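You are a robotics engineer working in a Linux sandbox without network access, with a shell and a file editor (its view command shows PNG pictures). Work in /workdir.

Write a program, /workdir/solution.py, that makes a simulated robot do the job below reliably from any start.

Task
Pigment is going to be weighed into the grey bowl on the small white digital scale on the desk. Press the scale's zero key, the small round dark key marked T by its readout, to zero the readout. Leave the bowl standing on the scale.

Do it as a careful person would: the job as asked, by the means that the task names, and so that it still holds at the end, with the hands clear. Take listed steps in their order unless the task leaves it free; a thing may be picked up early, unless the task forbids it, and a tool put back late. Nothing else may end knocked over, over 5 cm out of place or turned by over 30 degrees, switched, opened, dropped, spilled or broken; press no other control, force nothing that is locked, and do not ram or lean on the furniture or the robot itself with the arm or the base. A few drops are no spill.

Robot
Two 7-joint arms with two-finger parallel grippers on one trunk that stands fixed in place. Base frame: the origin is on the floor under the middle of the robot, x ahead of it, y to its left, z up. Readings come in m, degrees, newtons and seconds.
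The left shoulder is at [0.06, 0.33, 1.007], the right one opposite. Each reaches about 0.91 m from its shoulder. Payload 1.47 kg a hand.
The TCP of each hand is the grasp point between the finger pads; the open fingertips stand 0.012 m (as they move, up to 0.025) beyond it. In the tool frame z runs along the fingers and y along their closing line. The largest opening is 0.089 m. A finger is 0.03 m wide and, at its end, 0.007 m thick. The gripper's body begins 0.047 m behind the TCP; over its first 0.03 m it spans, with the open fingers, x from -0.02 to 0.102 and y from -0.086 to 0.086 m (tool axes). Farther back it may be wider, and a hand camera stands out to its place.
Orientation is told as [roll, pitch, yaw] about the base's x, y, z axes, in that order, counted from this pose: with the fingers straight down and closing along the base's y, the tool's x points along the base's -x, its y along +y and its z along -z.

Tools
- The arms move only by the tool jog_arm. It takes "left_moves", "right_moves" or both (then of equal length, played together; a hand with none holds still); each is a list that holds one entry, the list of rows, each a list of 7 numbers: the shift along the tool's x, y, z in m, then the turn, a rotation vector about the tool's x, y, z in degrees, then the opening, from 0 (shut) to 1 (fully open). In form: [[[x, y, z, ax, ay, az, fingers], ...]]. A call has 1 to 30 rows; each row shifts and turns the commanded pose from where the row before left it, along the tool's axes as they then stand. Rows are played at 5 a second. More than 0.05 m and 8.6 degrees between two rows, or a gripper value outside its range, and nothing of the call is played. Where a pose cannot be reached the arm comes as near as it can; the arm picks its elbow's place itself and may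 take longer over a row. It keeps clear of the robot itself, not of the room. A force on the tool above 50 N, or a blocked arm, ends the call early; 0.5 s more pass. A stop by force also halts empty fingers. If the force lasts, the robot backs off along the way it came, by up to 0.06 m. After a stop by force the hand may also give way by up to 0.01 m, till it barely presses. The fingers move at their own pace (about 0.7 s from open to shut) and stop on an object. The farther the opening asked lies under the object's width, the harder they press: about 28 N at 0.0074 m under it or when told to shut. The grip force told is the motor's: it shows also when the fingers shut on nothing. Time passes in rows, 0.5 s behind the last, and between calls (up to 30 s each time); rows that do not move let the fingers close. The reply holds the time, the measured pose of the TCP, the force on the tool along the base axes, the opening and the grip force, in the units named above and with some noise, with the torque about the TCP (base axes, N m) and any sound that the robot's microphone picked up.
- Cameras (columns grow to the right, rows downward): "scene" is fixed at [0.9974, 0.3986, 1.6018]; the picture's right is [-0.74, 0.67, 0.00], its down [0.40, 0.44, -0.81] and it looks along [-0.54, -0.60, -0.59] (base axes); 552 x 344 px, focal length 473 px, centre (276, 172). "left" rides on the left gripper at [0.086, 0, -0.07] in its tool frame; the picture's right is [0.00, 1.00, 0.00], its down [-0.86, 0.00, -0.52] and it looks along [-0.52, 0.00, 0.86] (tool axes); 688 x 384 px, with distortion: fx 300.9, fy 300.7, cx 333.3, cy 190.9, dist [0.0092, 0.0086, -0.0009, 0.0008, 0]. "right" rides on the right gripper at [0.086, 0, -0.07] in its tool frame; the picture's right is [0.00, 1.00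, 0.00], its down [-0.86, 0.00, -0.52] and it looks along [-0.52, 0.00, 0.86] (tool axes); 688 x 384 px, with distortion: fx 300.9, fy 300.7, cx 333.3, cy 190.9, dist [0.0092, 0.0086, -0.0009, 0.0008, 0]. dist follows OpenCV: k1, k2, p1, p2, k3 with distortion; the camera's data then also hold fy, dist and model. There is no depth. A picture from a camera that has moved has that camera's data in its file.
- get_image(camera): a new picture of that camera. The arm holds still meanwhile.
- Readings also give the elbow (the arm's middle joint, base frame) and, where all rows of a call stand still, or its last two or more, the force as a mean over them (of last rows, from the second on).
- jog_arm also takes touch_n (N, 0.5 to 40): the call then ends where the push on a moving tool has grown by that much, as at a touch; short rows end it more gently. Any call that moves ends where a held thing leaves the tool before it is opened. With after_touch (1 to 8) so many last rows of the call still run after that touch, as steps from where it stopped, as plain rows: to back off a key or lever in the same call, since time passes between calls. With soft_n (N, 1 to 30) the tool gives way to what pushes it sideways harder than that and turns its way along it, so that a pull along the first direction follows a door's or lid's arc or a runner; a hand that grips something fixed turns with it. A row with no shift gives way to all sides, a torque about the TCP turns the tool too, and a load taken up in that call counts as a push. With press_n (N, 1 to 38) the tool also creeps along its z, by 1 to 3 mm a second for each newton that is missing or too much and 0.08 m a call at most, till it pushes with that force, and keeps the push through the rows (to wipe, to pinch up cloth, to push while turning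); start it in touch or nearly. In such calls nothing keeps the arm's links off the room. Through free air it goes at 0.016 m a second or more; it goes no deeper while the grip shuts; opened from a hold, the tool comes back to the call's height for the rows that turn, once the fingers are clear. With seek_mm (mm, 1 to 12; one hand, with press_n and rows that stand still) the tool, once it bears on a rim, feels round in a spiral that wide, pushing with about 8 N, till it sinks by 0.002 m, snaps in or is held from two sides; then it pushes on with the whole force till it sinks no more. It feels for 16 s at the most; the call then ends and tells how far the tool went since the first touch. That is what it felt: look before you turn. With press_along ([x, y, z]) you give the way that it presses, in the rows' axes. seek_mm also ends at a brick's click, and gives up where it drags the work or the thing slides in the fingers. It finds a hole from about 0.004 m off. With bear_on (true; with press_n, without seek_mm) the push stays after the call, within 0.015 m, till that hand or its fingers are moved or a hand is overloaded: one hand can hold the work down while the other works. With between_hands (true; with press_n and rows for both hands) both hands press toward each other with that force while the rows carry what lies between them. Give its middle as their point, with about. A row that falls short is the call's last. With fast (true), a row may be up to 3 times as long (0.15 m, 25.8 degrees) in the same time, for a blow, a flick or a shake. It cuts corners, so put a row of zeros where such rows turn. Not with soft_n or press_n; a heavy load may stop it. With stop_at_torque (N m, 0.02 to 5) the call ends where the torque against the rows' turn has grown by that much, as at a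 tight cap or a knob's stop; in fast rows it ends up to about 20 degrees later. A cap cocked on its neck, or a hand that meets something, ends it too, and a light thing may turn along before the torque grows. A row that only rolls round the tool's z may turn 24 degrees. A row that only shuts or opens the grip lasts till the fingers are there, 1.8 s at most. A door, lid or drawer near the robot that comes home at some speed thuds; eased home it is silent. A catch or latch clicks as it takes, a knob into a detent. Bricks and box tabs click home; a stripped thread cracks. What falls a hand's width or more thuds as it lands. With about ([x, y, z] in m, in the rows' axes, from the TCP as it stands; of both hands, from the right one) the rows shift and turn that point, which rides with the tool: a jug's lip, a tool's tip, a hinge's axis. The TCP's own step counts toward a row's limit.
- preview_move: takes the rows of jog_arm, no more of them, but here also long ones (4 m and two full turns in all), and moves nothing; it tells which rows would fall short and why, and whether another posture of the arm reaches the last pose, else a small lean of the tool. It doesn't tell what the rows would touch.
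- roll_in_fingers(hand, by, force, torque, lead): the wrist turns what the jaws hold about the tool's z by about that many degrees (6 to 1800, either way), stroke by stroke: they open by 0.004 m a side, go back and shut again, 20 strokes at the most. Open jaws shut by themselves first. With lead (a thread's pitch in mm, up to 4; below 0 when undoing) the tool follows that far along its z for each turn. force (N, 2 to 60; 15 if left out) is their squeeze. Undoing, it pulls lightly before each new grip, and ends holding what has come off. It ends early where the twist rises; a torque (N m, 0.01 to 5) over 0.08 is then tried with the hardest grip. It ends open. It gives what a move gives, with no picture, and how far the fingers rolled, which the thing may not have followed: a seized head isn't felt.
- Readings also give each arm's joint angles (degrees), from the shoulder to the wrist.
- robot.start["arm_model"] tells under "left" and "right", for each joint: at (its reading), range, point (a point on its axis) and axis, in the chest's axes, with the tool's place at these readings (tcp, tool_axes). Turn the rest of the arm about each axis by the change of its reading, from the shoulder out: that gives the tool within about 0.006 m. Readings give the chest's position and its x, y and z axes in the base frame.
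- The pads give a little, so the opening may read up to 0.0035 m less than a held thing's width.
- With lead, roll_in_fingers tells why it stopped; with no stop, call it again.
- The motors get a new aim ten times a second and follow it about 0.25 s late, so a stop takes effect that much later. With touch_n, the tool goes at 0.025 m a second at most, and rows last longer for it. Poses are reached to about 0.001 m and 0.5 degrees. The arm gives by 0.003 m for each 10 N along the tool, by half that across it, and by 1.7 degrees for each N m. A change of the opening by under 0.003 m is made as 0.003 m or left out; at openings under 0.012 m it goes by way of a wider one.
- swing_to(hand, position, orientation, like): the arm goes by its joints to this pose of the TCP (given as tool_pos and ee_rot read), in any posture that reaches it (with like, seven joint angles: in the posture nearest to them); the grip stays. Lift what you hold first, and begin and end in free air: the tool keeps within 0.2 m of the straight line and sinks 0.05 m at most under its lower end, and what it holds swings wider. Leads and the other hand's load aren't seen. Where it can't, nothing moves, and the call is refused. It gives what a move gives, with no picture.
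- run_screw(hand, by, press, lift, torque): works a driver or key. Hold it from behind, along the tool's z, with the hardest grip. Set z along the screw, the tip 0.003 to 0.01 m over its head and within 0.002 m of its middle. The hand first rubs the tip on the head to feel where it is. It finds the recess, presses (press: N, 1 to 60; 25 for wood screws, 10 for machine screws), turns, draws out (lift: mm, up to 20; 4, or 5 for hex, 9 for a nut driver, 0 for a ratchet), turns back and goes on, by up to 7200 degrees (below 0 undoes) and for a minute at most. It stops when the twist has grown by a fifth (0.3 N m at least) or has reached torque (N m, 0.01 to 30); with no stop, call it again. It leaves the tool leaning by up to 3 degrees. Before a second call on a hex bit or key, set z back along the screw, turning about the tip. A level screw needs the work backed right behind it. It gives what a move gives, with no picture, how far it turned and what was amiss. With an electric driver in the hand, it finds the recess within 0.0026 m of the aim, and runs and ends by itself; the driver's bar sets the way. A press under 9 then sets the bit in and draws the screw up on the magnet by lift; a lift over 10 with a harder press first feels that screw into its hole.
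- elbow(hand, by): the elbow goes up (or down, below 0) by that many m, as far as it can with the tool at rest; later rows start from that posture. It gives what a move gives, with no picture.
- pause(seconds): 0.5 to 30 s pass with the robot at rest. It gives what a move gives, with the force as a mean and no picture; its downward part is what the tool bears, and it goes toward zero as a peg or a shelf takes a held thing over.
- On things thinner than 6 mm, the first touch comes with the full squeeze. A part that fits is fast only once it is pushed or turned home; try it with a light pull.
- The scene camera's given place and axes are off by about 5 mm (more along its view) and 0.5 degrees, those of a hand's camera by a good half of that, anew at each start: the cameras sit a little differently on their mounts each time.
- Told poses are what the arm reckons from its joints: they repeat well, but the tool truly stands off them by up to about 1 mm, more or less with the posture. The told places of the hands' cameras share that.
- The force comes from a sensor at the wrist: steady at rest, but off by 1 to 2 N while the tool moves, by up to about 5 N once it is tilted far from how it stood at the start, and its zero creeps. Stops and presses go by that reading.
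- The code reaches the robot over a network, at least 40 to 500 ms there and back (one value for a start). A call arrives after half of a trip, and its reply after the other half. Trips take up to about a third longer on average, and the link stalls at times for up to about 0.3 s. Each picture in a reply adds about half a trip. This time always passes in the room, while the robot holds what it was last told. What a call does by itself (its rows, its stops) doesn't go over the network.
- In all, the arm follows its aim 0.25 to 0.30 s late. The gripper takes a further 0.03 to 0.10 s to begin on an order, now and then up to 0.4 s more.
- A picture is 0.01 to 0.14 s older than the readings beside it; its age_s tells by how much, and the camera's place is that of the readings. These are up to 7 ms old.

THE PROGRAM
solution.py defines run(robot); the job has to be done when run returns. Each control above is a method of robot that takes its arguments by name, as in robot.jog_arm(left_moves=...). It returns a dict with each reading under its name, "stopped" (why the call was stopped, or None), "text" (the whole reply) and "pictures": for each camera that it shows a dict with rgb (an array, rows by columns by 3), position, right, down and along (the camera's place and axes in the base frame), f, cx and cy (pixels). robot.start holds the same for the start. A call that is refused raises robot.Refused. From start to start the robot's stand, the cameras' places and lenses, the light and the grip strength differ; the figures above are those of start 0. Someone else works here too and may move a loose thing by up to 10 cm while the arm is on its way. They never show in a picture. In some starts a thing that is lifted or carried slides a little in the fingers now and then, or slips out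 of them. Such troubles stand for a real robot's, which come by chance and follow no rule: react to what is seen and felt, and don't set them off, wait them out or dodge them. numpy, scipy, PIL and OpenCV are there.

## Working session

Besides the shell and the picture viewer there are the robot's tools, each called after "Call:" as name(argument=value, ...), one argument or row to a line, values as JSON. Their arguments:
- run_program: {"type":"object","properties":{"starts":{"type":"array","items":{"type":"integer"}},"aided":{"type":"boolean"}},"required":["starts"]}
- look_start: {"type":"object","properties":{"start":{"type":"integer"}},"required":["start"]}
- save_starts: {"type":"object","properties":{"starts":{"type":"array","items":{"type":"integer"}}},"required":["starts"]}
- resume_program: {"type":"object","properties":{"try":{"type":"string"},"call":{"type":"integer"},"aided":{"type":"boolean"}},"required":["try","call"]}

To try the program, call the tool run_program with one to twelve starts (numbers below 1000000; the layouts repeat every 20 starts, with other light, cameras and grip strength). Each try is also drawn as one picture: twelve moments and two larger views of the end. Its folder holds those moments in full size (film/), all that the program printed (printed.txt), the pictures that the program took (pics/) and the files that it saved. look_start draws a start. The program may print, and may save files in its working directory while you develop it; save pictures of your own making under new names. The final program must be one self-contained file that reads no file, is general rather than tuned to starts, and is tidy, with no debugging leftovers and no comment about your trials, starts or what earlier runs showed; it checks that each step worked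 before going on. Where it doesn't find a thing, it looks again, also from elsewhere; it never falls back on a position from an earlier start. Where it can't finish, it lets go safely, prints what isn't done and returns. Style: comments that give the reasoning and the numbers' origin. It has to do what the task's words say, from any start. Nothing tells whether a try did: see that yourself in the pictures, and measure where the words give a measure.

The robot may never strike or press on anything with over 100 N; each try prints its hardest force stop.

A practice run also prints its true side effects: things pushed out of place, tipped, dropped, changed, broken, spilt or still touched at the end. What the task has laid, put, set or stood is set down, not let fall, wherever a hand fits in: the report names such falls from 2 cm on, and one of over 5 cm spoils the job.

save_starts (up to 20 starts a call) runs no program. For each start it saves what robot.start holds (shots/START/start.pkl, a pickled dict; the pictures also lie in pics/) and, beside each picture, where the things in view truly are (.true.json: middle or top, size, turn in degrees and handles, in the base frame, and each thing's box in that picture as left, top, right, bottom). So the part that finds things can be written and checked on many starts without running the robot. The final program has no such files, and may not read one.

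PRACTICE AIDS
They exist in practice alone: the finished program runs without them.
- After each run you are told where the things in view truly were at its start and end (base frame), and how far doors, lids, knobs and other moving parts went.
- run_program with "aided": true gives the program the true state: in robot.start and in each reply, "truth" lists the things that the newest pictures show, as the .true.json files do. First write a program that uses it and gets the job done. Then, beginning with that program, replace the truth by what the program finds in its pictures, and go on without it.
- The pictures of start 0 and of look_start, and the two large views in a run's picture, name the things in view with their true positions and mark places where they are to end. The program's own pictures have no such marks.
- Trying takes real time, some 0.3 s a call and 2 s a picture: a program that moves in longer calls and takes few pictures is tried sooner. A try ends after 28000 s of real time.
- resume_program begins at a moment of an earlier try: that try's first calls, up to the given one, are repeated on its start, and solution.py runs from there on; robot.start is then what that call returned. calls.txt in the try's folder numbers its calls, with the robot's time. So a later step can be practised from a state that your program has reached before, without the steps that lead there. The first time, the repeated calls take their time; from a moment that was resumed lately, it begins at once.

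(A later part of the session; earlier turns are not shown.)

View /workdir/dev/scene0.png

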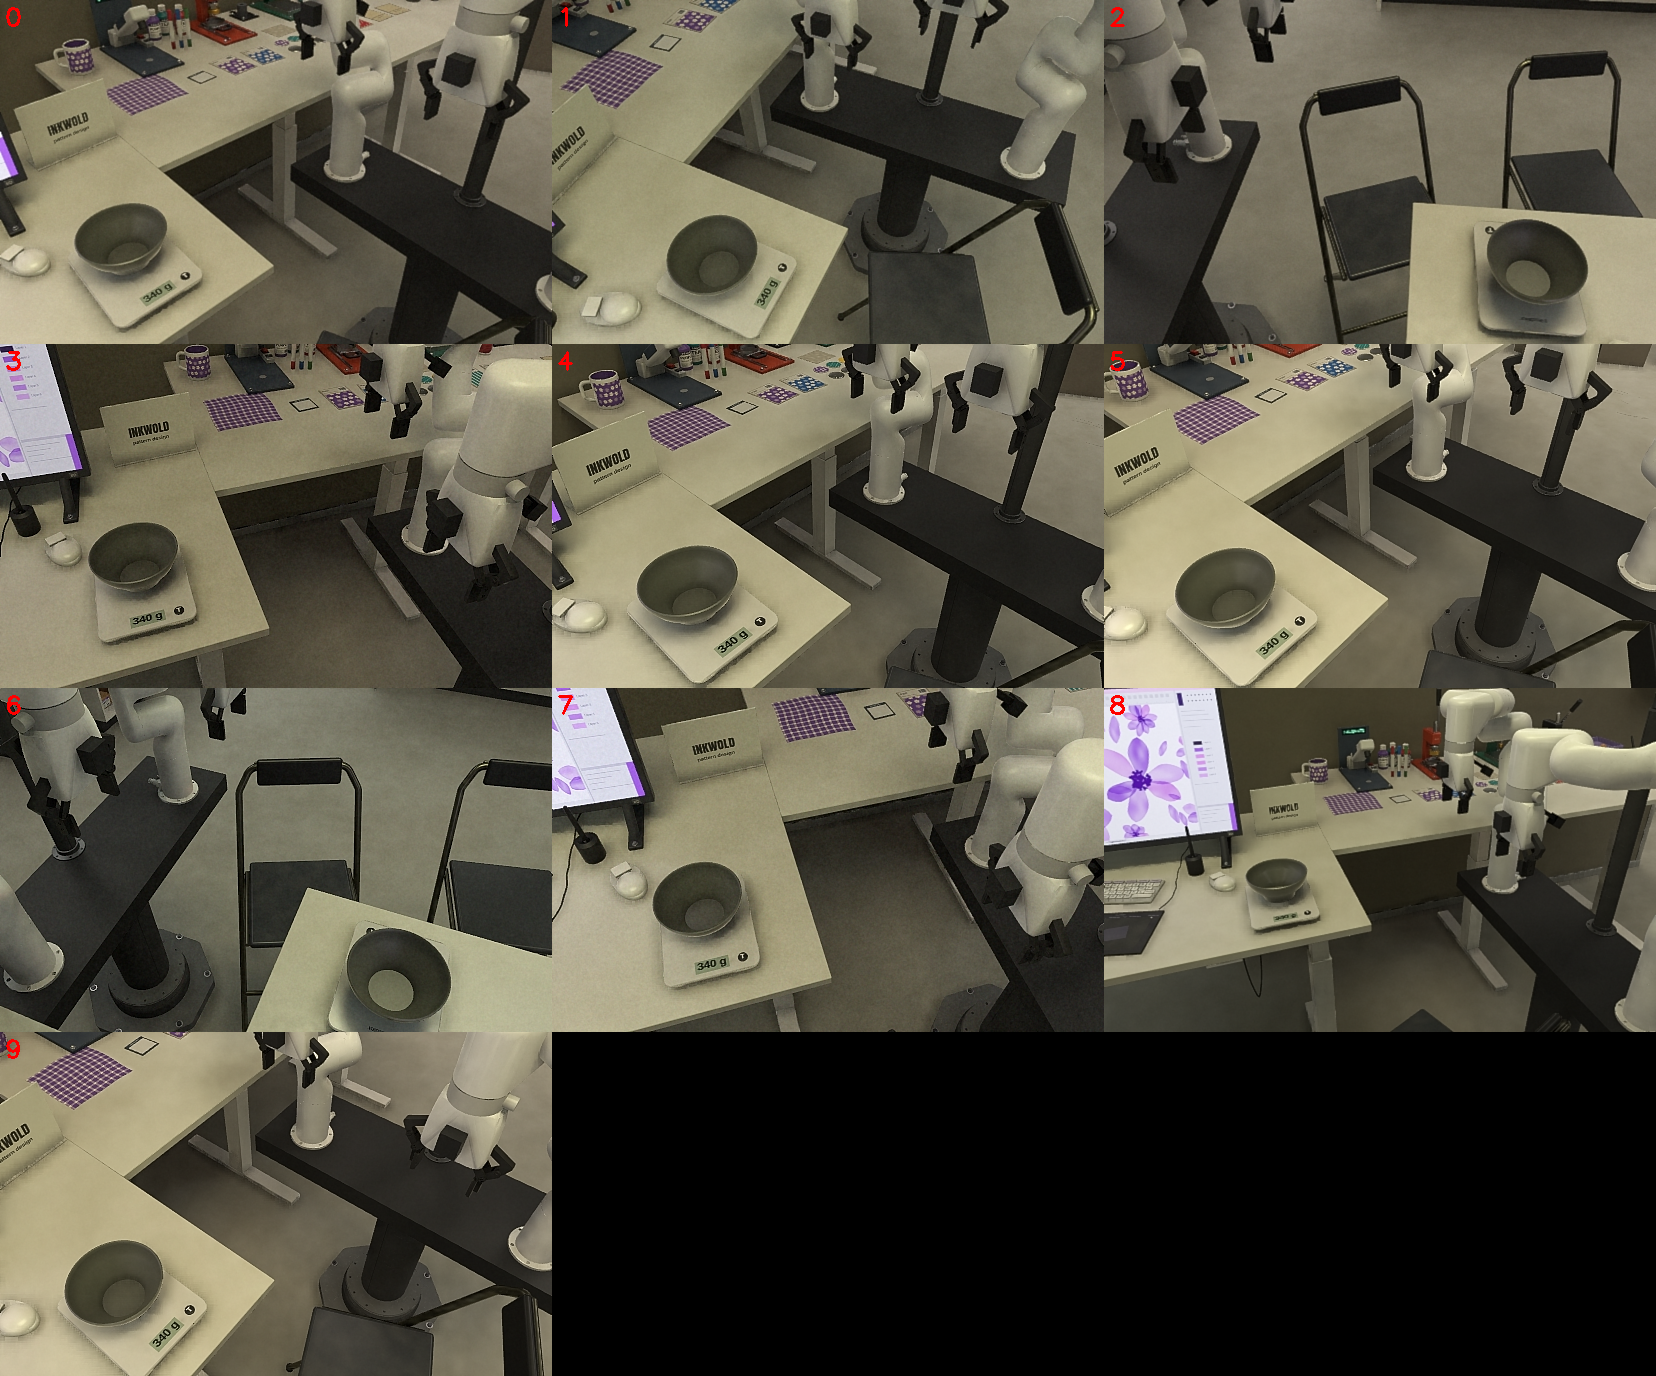

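View /workdir/dev/scene1.png

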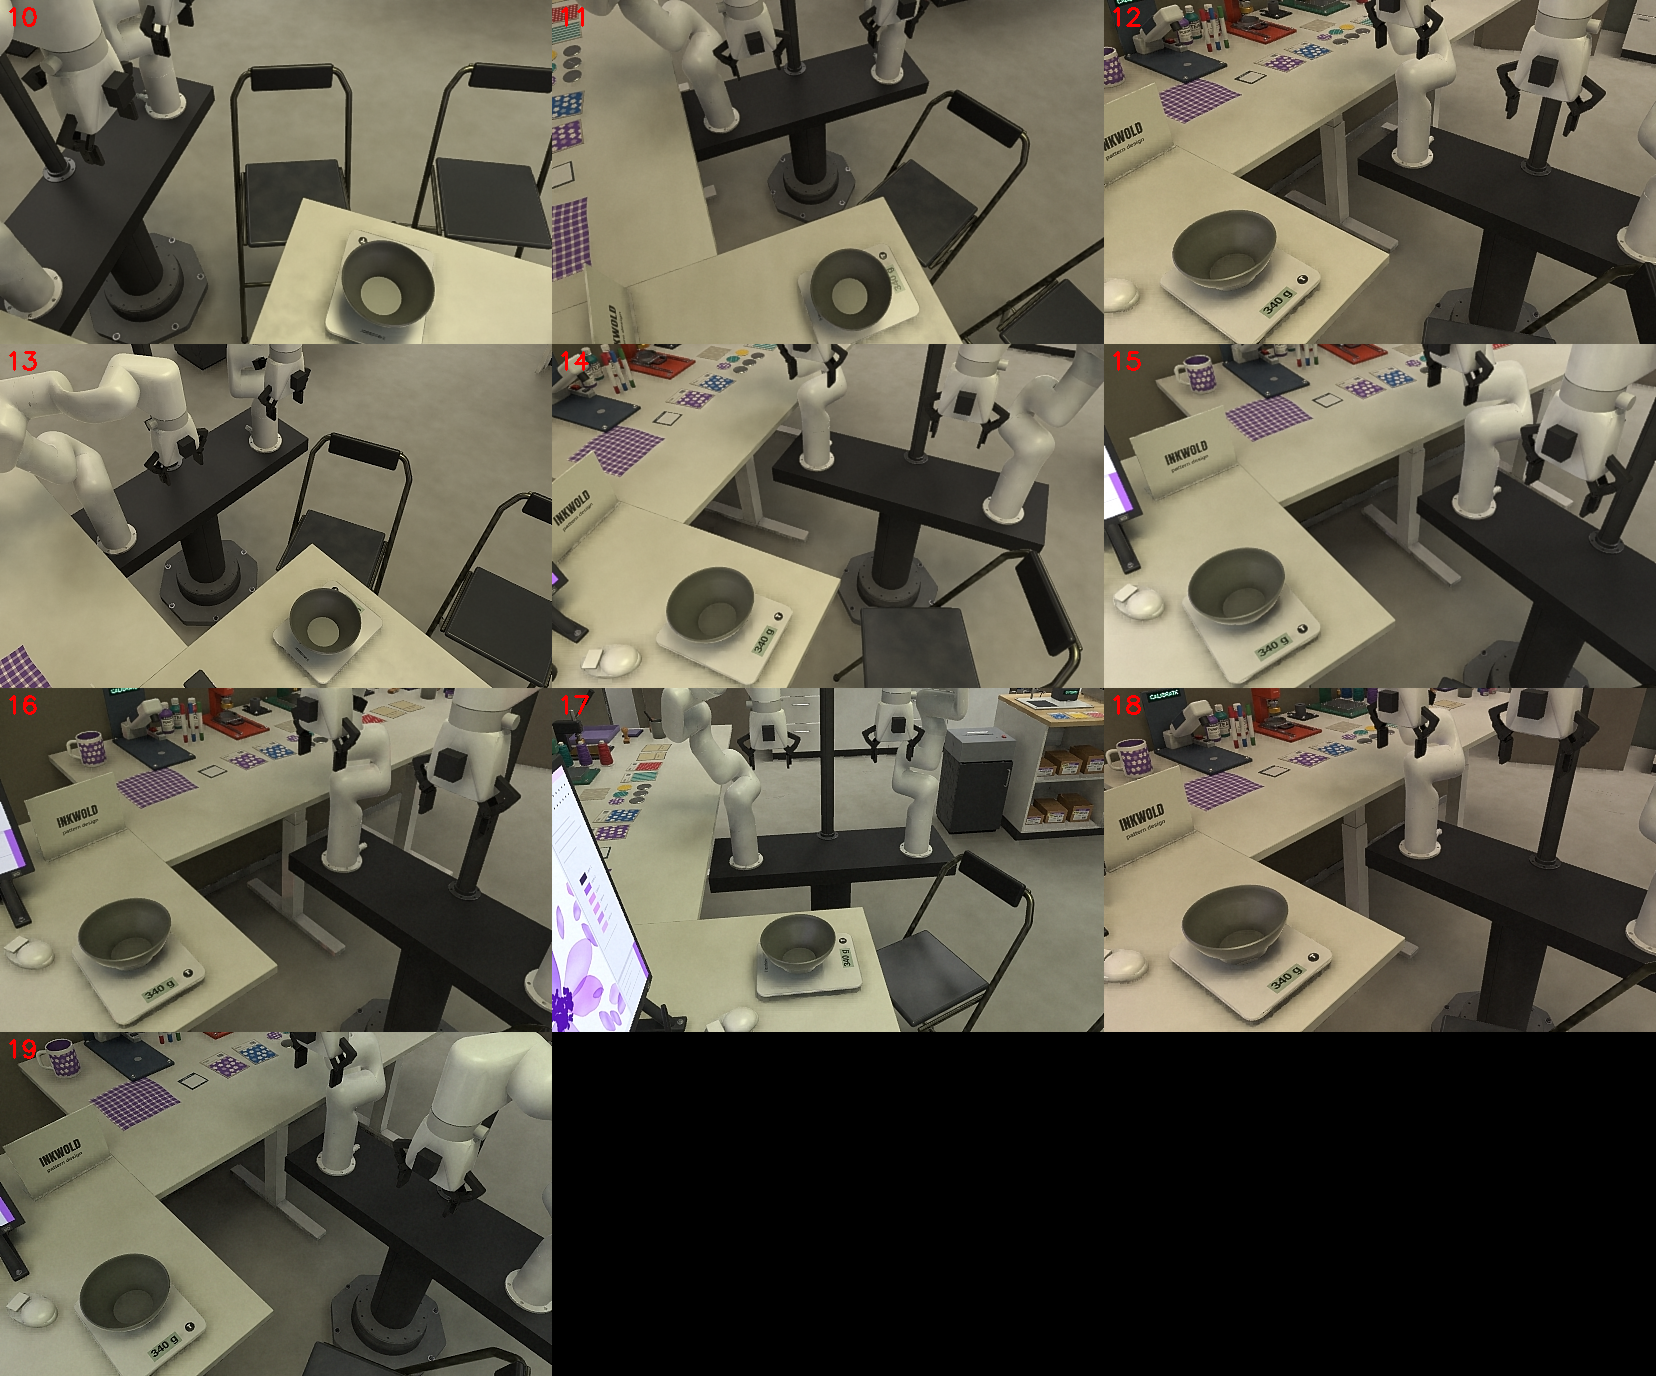

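View /workdir/dev/right0.png

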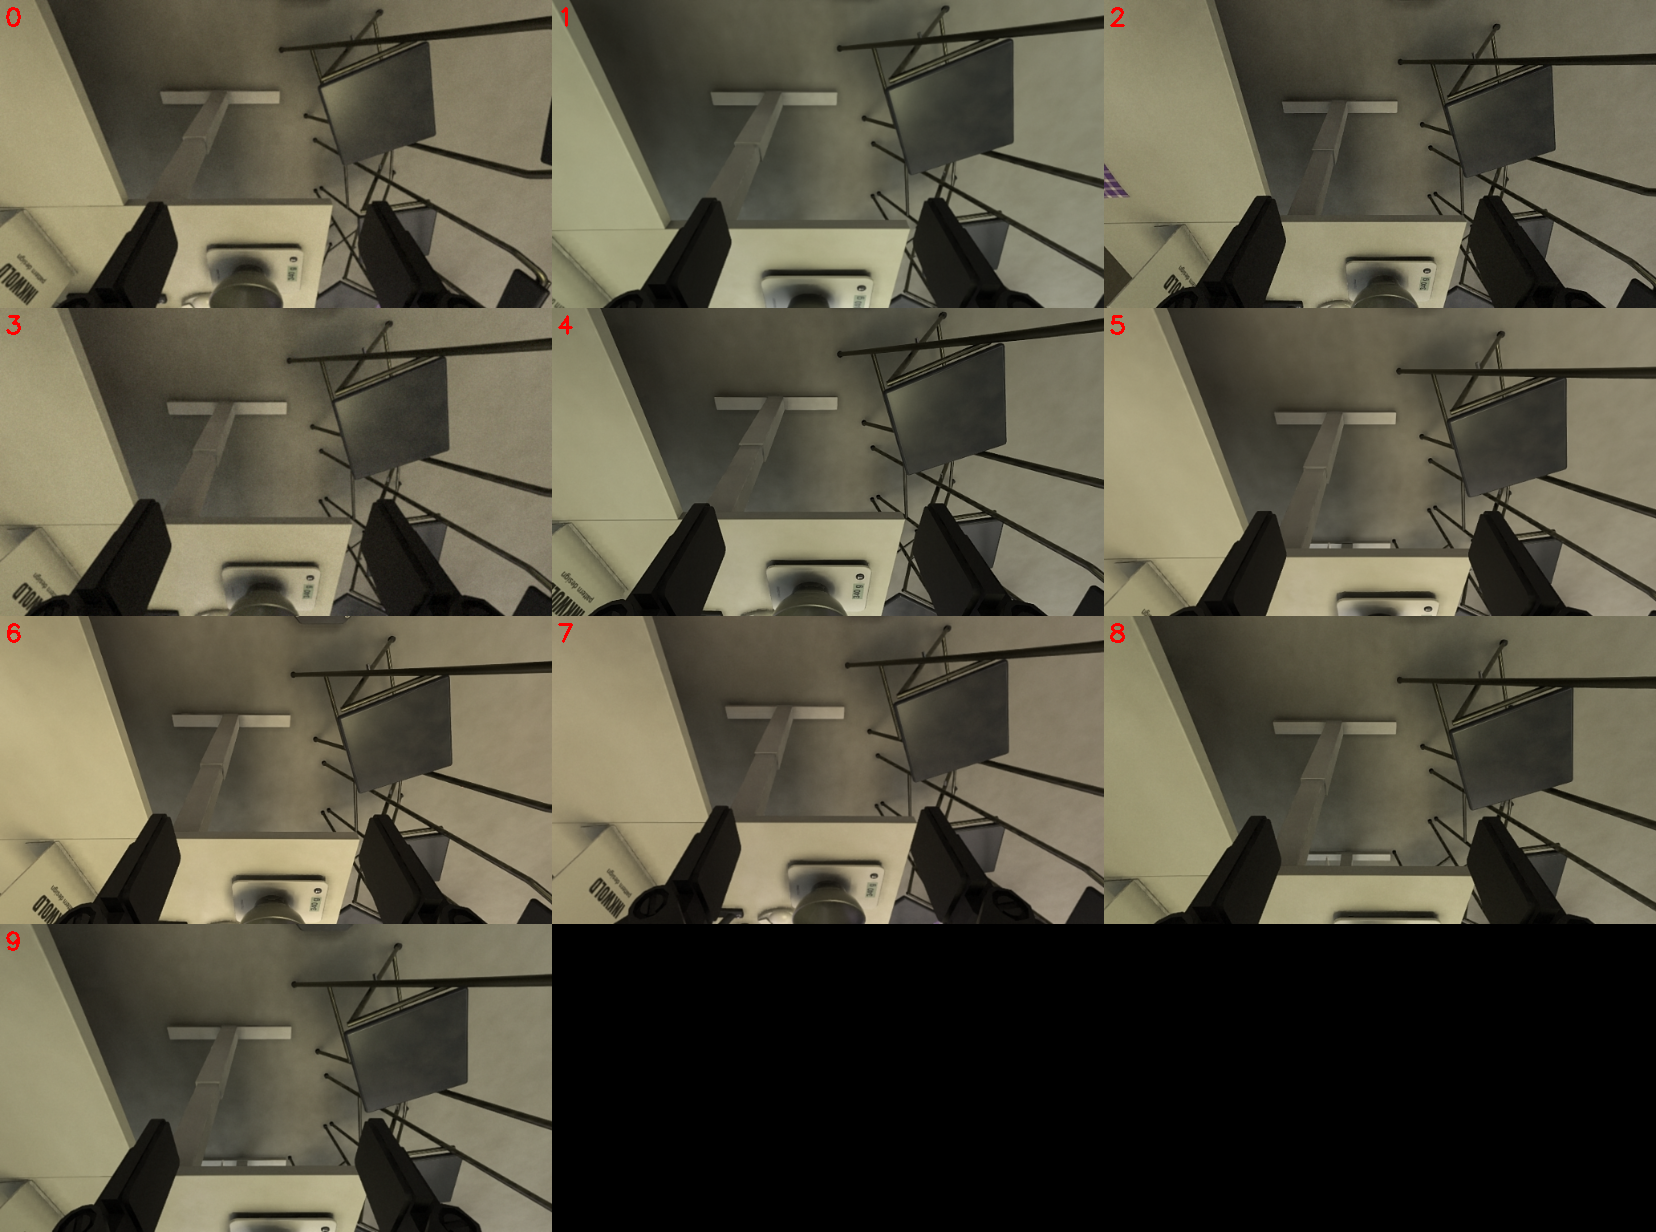

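```bash
cd /workdir; cat > dev/ik.py <<'E'
import pickle,numpy as np
from scipy.spatial.transform import Rotation as Ro
from scipy.optimize import least_squares
s=pickle.load(open('shots/0/start.pkl','rb'))
def fk(m,q):
    R=np.eye(3);t=np.zeros(3)
    for a,p,d in zip(m['axis'],m['point'],np.radians(np.array(q)-m['at'])):
        r=Ro.from_rotvec(np.array(a)/np.linalg.norm(a)*d).as_matrix();p=np.array(p)
        t=R@(p-r@p)+t;R=R@r
    return R@m['tcp']+t+[0,0,1.007],R@np.array(m['tool_axes']).T
def ori(az,lean,roll):
    return Ro.from_euler('z',az,degrees=True).as_matrix()@Ro.from_euler('y',-lean,degrees=True).as_matrix()@np.diag([-1,1,-1])@Ro.from_euler('z',roll,degrees=True).as_matrix()
def ik(m,p,R):
    lo,hi=np.array(m['range']).T;best=None
    for q0 in ([10,20,0,120,0,70,0],m['at']):
        f=lambda q:np.r_[(fk(m,q)[0]-p)*10,Ro.from_matrix(fk(m,q)[1]@R.T).as_rotvec(),1e-6*(q-np.array(q0))]
        r=least_squares(f,q0,bounds=(lo,hi))
        if best is None or r.cost<best.cost-1e-7:best=r
    return np.linalg.norm(best.fun[:3])*100,best.x.round()
if __name__=='__main__':
  m=s['arm_model']['right']
  for key in ([.745,-.124,.961],[.795,-.074,.961]):
    for lean in (0,15,20,25,30,35,40):
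        for h in (0.02,0.08,0.15):
            print(key,lean,h,*ik(m,np.array(key)+[0,0,h],ori(10,lean,180)))
E
python3 dev/ik.py
```

```text
[0.745, -0.124, 0.961] 0 0.02 3.5912894339334858 [17. 61.  0. 23. -0. 91.  7.]
[0.745, -0.124, 0.961] 0 0.08 6.456028624306458 [17. 56.  0. 23. -0. 92.  7.]
[0.745, -0.124, 0.961] 0 0.15 10.547326311918185 [17. 51.  0. 23. -0. 91.  7.]
[0.745, -0.124, 0.961] 15 0.02 3.309246248791269e-07 [17. 40. -0. 63. -2. 62.  8.]
[0.745, -0.124, 0.961] 15 0.08 6.09982215909405e-07 [17. 42. -0. 50. -2. 74.  8.]
[0.745, -0.124, 0.961] 15 0.15 1.7841491580051498 [18. 51. -2. 23. -0. 89.  7.]
[0.745, -0.124, 0.961] 20 0.02 3.4964587478035274e-07 [18. 35. -0. 73. -3. 52.  9.]
[0.745, -0.124, 0.961] 20 0.08 3.134566653148628e-07 [18. 35. -0. 63. -3. 62.  8.]
[0.745, -0.124, 0.961] 20 0.15 9.844402723236723e-07 [18. 41. -1. 42. -2. 78.  8.]
[0.745, -0.124, 0.961] 25 0.02 1.2736553456565573e-07 [18. 31. -1. 81. -4. 43. 10.]
[0.745, -0.124, 0.961] 25 0.08 1.8773745083254988e-07 [18. 30. -0. 73. -4. 52.  9.]
[0.745, -0.124, 0.961] 25 0.15 3.78344939674878e-07 [18. 32. -0. 58. -3. 65.  8.]
[0.745, -0.124, 0.961] 30 0.02 8.97476482178589e-08 [19. 28. -2. 88. -5. 34. 11.]
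[0.745, -0.124, 0.961] 30 0.08 1.1523895993486717e-07 [18. 26. -1. 81. -5. 43. 11.]
[0.745, -0.124, 0.961] 30 0.15 2.8577468838388736e-07 [18. 27. -0. 69. -5. 54.  9.]
[0.745, -0.124, 0.961] 35 0.02 8.827082693623379e-08 [20. 26. -3. 94. -7. 25. 13.]
[0.745, -0.124, 0.961] 35 0.08 1.1280534165487605e-07 [19. 24. -1. 88. -7. 34. 12.]
[0.745, -0.124, 0.961] 35 0.15 1.348579231720324e-07 [18. 23. -0. 78. -6. 45. 11.]
[0.745, -0.124, 0.961] 40 0.02 1.277346904903974e-07 [23. 25. -6. 99. -8. 17. 15.]
[0.745, -0.124, 0.961] 40 0.08 9.816288326792407e-08 [20. 22. -3. 94. -9. 25. 14.]
[0.745, -0.124, 0.961] 40 0.15 8.026965666113537e-08 [18. 20. -1. 85. -8. 36. 13.]
[0.795, -0.074, 0.961] 0 0.02 12.026097086293396 [19. 63.  0. 23. -0. 77.  9.]
[0.795, -0.074, 0.961] 0 0.08 14.71299266023101 [19. 59.  0. 23. -0. 77.  9.]
[0.795, -0.074, 0.961] 0 0.15 18.698201842204046 [19. 54.  0. 23. -0. 77.  9.]
[0.795, -0.074, 0.961] 15 0.02 3.0638677838942656 [20. 64. -2. 23. -0. 74. 10.]
[0.795, -0.074, 0.961] 15 0.08 5.798457237378338 [20. 59. -3. 23. -0. 75.  9.]
[0.795, -0.074, 0.961] 15 0.15 9.808827452142152 [21. 54. -3. 23. -0. 74.  9.]
[0.795, -0.074, 0.961] 20 0.02 0.03599735653634356 [21. 64. -3. 23. -0. 74. 10.]
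[0.795, -0.074, 0.961] 20 0.08 2.78883370389536 [21. 59. -4. 23. -0. 74. 10.]
[0.795, -0.074, 0.961] 20 0.15 6.806499960308003 [21. 54. -4. 23. -0. 74.  9.]
[0.795, -0.074, 0.961] 25 0.02 5.412444525092662e-07 [21. 49. -2. 52. -4. 55. 12.]
[0.795, -0.074, 0.961] 25 0.08 2.6639962663061165e-06 [21. 55. -2. 31. -3. 69. 11.]
[0.795, -0.074, 0.961] 25 0.15 3.7820496335505474 [21. 55. -5. 23. -0. 73. 10.]
[0.795, -0.074, 0.961] 30 0.02 2.9753227103831667e-07 [22. 44. -3. 63. -5. 44. 13.]
[0.795, -0.074, 0.961] 30 0.08 4.78888414689381e-07 [22. 44. -2. 53. -5. 54. 12.]
[0.795, -0.074, 0.961] 30 0.15 0.7338401256016372 [22. 55. -6. 23. -0. 72. 10.]
[0.795, -0.074, 0.961] 35 0.02 1.9217638523445372e-07 [23. 40. -4. 72. -6. 34. 15.]
[0.795, -0.074, 0.961] 35 0.08 2.678975536906816e-07 [22. 39. -3. 64. -6. 43. 14.]
[0.795, -0.074, 0.961] 35 0.15 6.305179236501925e-07 [22. 42. -3. 48. -5. 56. 12.]
[0.795, -0.074, 0.961] 40 0.02 1.7880369074424108e-07 [25. 38. -7. 78. -7. 25. 17.]
[0.795, -0.074, 0.961] 40 0.08 1.814493403230582e-07 [24. 36. -5. 72. -8. 33. 16.]
[0.795, -0.074, 0.961] 40 0.15 2.884573242702145e-07 [23. 36. -3. 60. -7. 44. 14.]
```

```bash
cd /workdir; cat > solution.py <<'E'
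import numpy as np, pickle
from scipy.spatial.transform import Rotation as Ro
DOWN=np.diag([-1.,1,-1])
def ori(az,lean):
    return Ro.from_euler('ZY',[az,-lean],degrees=True).as_matrix()@np.diag([1.,-1,-1])
class A:
    def __init__(s,robot): s.r=robot; s.last=robot.start
    def pose(s):
        return np.array(s.last['right_tool_pos']),Ro.from_euler('xyz',s.last['right_ee_rot'],degrees=True).as_matrix()@DOWN
    def rows(s,p,R,step=0.03):
        p0,R0=s.pose()
        rv=Ro.from_matrix(R0.T@R).as_rotvec()
        n=max(1,int(np.ceil(max(np.linalg.norm(p-p0)/step,np.degrees(np.linalg.norm(rv))/7))))
        out=[]
        for i in range(n):
            Ri=R0@Ro.from_rotvec(rv*i/n).as_matrix()
            out.append([*map(float,Ri.T@(p-p0)/n),*map(float,np.degrees(rv/n)),0.0])
        return out
    def go(s,p,R,step=0.03,**k):
        s.last=s.r.jog_arm(right_moves=[s.rows(np.array(p),R,step)],**k)
        l=s.last
        print('go',np.round(p,4),'->',l['right_tool_pos'],l['right_ee_rot'],l['right_force'],l['right_joint angles'],l['stopped'],list(l.get('pictures',{})))
        return l
def run(robot):
    a=A(robot)
    key=np.array([t for t in robot.start['truth'] if 'button' in t['name']][0]['handles'][0]) if isinstance(robot.start['truth'],list) else None
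    print(robot.start['truth'])
    R=ori(10,50)
    e=Ro.from_matrix(R@DOWN).as_euler('xyz',degrees=True)
    print(e)
    a.last=robot.swing_to(hand='right',position=[0.55,-0.18,1.28],orientation=list(e),like=[17,-10,0,70,0,30,10])
    print(a.last['text'])
    a.go([0.55,-0.18,1.28],R)
    r=robot.get_image(camera='right');print(r['text'])
    a.go(key+[-0.1,0,0.2],ori(15,40));robot.get_image(camera='right')
    R=ori(15,32)
    a.go(key+[-0.04,0.0,0.13],R);robot.get_image(camera='right')
    a.go(key+[-0.04,0.06,0.13],R);robot.get_image(camera='right')
    a.go(key+[0,0,0.07],R);robot.get_image(camera='right')
    a.go(key+[0,0,0.04],R);robot.get_image(camera='right');robot.get_image(camera='scene')
    print(robot.preview_move(right_moves=[[[0,0,0.3,0,0,0,0]]]))
    print(robot.preview_move(right_moves=[[[0,0,-0.03,0,0,0,0]]]))
    l=a.go(key+[0,0,0.0],R,step=0.002,touch_n=3)
    print(l['text'])
    robot.get_image(camera='right');robot.get_image(camera='scene')
    a.go(key+[0,0,0.07],R);robot.get_image(camera='right')
E
```

```text
(no output)
```

Call:
run_program(
  starts=[0],
  aided=true,
)

```text
start 0: the program ran to its end; ended at 19 s after 21 calls; force stops 0; side effects: none; picture: runs/002_start0/film.png
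truly, at the start (base frame, m): fabric balance tare button middle [0.745, -0.124, 0.959], slid to -0.0 (shut 0.0, open 0.002); bowl middle [0.8, -0.228, 0.994], turned 180.0 degrees
truly, at the end (base frame, m): fabric balance tare button middle [0.745, -0.124, 0.959], slid to -0.0 (shut 0.0, open 0.002); bowl middle [0.8, -0.228, 0.994], turned 180.0 degrees; fabric balance middle [0.8, -0.21, 0.949], turned 180.0 degrees; white mouse middle [0.943, -0.368, 0.953], turned -156.0 degrees; white mouse button middle [0.955, -0.396, 0.955], slid to -0.0 (shut 0.0, open 0.002); design computer power key middle [0.899, -0.515, 1.026], slid to -0.0 (shut 0.0, open 0.002)
truly, parts that move: fabric balance tare button slides from 0 (shut) to 2 (open) mm: -0 at the start, -0 to 0.2 on the way, -0 at the end; white mouse button slides from 0 (shut) to 2 (open) mm: -0 at the start, -0 to -0 on the way, -0 at the end; design computer power key slides from 0 (shut) to 2 (open) mm: -0 at the start, -0 to -0 on the way, -0 at the end
}], 'pictures': {}}
{'stopped': None, 'text': 'every row is in reach', 'every row is in reach': '', 'truth': [{'name': 'fabric balance tare button', 'centre': [0.745, -0.124, 0.959], 'handles': [[0.745, -0.124, 0.961]], 'moves': 'slides', 'axis': [0.0, 0.0, -1.0], 'now': -0.0, 'shut_open': [0.0, 0.002]}, {'name': 'bowl', 'centre': [0.8, -0.228, 0.994], 'size': [0.158, 0.154, 0.071], 'yaw': 180.0, 'tilt': 0, 'foot_top_z': [0.958, 1.029]}, {'name': 'fabric balance', 'centre': [0.8, -0.21, 0.949], 'size': [0.17, 0.22, 0.018], 'yaw': 180.0, 'tilt': 0, 'foot_top_z': [0.94, 0.958]}, {'name': 'white mouse', 'centre': [0.943, -0.368, 0.953], 'size': [0.064, 0.107, 0.027], 'yaw': -156.0, 'tilt': 0, 'foot_top_z': [0.94, 0.967]}, {'name': 'white mouse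 button', 'centre': [0.955, -0.396, 0.955], 'handles': [[0.955, -0.396, 0.958]], 'moves': 'slides', 'axis': [0.0, 0.0, -1.0], 'now': -0.0, 'shut_open': [0.0, 0.002]}, {'name': 'design computer power key', 'centre': [0.899, -0.515, 1.026], 'handles': [[0.899, -0.513, 1.026]], 'moves': 'slides', 'axis': [-0.05, -0.99, -0.09], 'now': -0.0, 'shut_open': [0.0, 0.002]}], 'pictures': {}}
go [ 0.745 -0.124  0.961] -> [0.7448, -0.1248, 0.9888] [0.0, 32.1, -165.2] [0.5, -1.0, 0.5] [22.0, 27.0, -6.1, 90.3, 2.8, 30.8, 0.6] stopped in row 9 (right hand): the force on the tool changed by as much as was asked; the commanded pose now lies on the row's line, as far along as the tool got []
t: 17.0
left_tool_pos: [0.3711, 0.1241, 1.2339]
left_ee_rot: [0.0, -0.1, -0.1]
left_force: [-0.1, 0.0, -0.3]
left_ft_torque: [-0.01, -0.02, -0.01]
left_finger_gap: 0.0887
left_gripper_force: 0.0
left_joint angles: [52.3, -12.0, -14.9, 84.1, -3.3, 107.4, -143.4]
left_elbow: [0.064, 0.3471, 1.3041]
right_tool_pos: [0.7448, -0.1248, 0.9888]
right_ee_rot: [0.0, 32.1, -165.2]
right_force: [0.5, -1.0, 0.5]
right_ft_torque: [0.14, -0.01, 0.08]
right_finger_gap: 0.0
right_gripper_force: 22.3
right_joint angles: [22.0, 27.0, -6.1, 90.3, 2.8, 30.8, 0.6]
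right_elbow: [0.2291, -0.268, 1.2439]
right joints allow a turn about the tool's z of: [200.0, -200.0]
chest position: [0.0, -0.0, 1.007]
chest axes: [[1.0, 0.0, 0.0], [0.0, 1.0, 0.0], [0.0, 0.0, 1.0]]
heard: click
stopped in row 9 (right hand): the force on the tool changed by as much as was asked; the commanded pose now lies on the row's line, as far along as the tool got
go [ 0.745 -0.124  1.031] -> [0.7453, -0.124, 1.0305] [0.0, 31.8, -165.2] [0.3, -1.2, -1.6] [22.0, 25.6, -6.2, 85.3, 2.3, 37.5, 0.9] None []
```

```bash
cd /workdir; ls runs/002_start0 runs/002_start0/pics; cut -c1-300 runs/002_start0/printed.txt | grep -v -e '^left' ; cat runs/002_start0/calls.txt | cut -c1-200; python3 -c "
import cv2,glob,numpy as np
f=sorted(glob.glob('runs/002_start0/pics/*right.png'));print(f)
ims=[cv2.imread(x) for x in f][-8:]
cv2.imwrite('dev/m.png',np.vstack([np.hstack(ims[i:i+2]) for i in range(0,8,2)]))"
```

```text
runs/002_start0:
calls.txt
film
film.png
pics
printed.txt
solution.py

runs/002_start0/pics:
000_left.json
000_left.png
000_right.json
000_right.png
000_scene.json
000_scene.png
004_right.json
004_right.png
006_right.json
006_right.png
008_right.json
008_right.png
011_right.json
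011_right.png
013_right.json
013_right.png
015_right.json
015_right.png
016_scene.json
016_scene.png
020_right.json
020_right.png
021_scene.json
021_scene.png
023_right.json
023_right.png
[{'name': 'fabric balance tare button', 'centre': [0.745, -0.124, 0.959], 'handles': [[0.745, -0.124, 0.961]], 'moves': 'slides', 'axis': [0.0, 0.0, -1.0], 'now': -0.0, 'shut_open': [0.0, 0.002]}, {'name': 'bowl', 'centre': [0.8, -0.228, 0.994], 'size': [0.158, 0.154, 0.071], 'yaw': 180.0, 'tilt': 0
[   0.   50. -170.]
t: 3.9
right_tool_pos: [0.5501, -0.1797, 1.28]
right_ee_rot: [-0.2, 49.9, -170.2]
right_force: [0.1, -1.3, -1.3]
right_ft_torque: [0.14, -0.13, 0.14]
right_finger_gap: 0.0887
right_gripper_force: 0.0
right_joint angles: [26.2, -22.8, -5.3, 111.2, -14.7, 42.8, 16.7]
right_elbow: [0.0041, -0.3629, 1.2969]
chest position: [0.0, -0.0, 1.007]
chest axes: [[1.0, 0.0, 0.0], [0.0, 1.0, 0.0], [0.0, 0.0, 1.0]]
go [ 0.55 -0.18  1.28] -> [0.5494, -0.1804, 1.2801] [0.4, 50.2, -169.7] [0.4, -1.1, -1.9] [26.1, -23.1, -5.2, 111.6, -15.1, 42.5, 16.8] None []
taken
go [ 0.645 -0.124  1.161] -> [0.6451, -0.1233, 1.1609] [-0.1, 39.9, -165.0] [0.4, -1.0, -0.9] [28.1, 0.2, -7.8, 102.3, -5.2, 37.9, 8.1] None []
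go [ 0.705 -0.124  1.091] -> [0.7052, -0.1247, 1.0915] [-0.1, 32.1, -164.9] [0.6, -1.1, -1.0] [24.9, 16.0, -8.0, 89.2, 1.2, 42.8, 2.1] None []
go [ 0.705 -0.064  1.091] -> [0.7047, -0.0636, 1.0903] [0.0, 31.9, -165.3] [1.2, -0.9, -1.1] [29.6, 20.8, -7.5, 82.4, -2.6, 45.3, 9.9] None []
go [ 0.745 -0.124  1.031] -> [0.7456, -0.1237, 1.0319] [-0.1, 32.1, -164.7] [0.3, 0.0, -0.6] [21.8, 25.5, -6.1, 85.4, 3.0, 37.2, -0.2] None []
go [ 0.745 -0.124  1.001] -> [0.7449, -0.1249, 0.9997] [0.0, 32.1, -165.2] [0.3, -0.6, -0.9] [22.0, 26.4, -6.2, 89.2, 2.8, 32.3, 0.6] None []
{'stopped': None, 'text': 'right hand would fall short: row 1 (row 1: the arm is stretched; short by 0.058 m and 0.0 degrees; no clear posture reaches the last pose from here)', 'right hand would fall short': 'row 1 (row 1: the arm is stretched; short by 0.058 m and 0.0 degrees; no clear posture rea
{'stopped': None, 'text': 'every row is in reach', 'every row is in reach': '', 'truth': [{'name': 'fabric balance tare button', 'centre': [0.745, -0.124, 0.959], 'handles': [[0.745, -0.124, 0.961]], 'moves': 'slides', 'axis': [0.0, 0.0, -1.0], 'now': -0.0, 'shut_open': [0.0, 0.002]}, {'name': 'bowl
go [ 0.745 -0.124  0.961] -> [0.7448, -0.1248, 0.9888] [0.0, 32.1, -165.2] [0.5, -1.0, 0.5] [22.0, 27.0, -6.1, 90.3, 2.8, 30.8, 0.6] stopped in row 9 (right hand): the force on the tool changed by as much as was asked; the commanded pose now lies on the row's line, as far along as the tool got []
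t: 17.0
right_tool_pos: [0.7448, -0.1248, 0.9888]
right_ee_rot: [0.0, 32.1, -165.2]
right_force: [0.5, -1.0, 0.5]
right_ft_torque: [0.14, -0.01, 0.08]
right_finger_gap: 0.0
right_gripper_force: 22.3
right_joint angles: [22.0, 27.0, -6.1, 90.3, 2.8, 30.8, 0.6]
right_elbow: [0.2291, -0.268, 1.2439]
right joints allow a turn about the tool's z of: [200.0, -200.0]
chest position: [0.0, -0.0, 1.007]
chest axes: [[1.0, 0.0, 0.0], [0.0, 1.0, 0.0], [0.0, 0.0, 1.0]]
heard: click
stopped in row 9 (right hand): the force on the tool changed by as much as was asked; the commanded pose now lies on the row's line, as far along as the tool got
go [ 0.745 -0.124  1.031] -> [0.7453, -0.124, 1.0305] [0.0, 31.8, -165.2] [0.3, -1.2, -1.6] [22.0, 25.6, -6.2, 85.3, 2.3, 37.5, 0.9] None []
1 3.9 s swing_to
2 5.3 s jog_arm
3 5.4 s get_image
4 7.7 s jog_arm
5 7.8 s get_image
6 9.4 s jog_arm
7 9.5 s get_image
8 10.9 s jog_arm
9 11.1 s get_image
10 12.6 s jog_arm
11 12.7 s get_image
12 13.9 s jog_arm
13 14.0 s get_image
14 14.2 s get_image
15 14.4 s preview_move
16 14.5 s preview_move
17 17.0 s jog_arm
18 17.2 s get_image
19 17.4 s get_image
20 18.5 s jog_arm
21 18.6 s get_image
['runs/002_start0/pics/000_right.png', 'runs/002_start0/pics/004_right.png', 'runs/002_start0/pics/006_right.png', 'runs/002_start0/pics/008_right.png', 'runs/002_start0/pics/011_right.png', 'runs/002_start0/pics/013_right.png', 'runs/002_start0/pics/015_right.png', 'runs/002_start0/pics/020_right.png', 'runs/002_start0/pics/023_right.png']
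```

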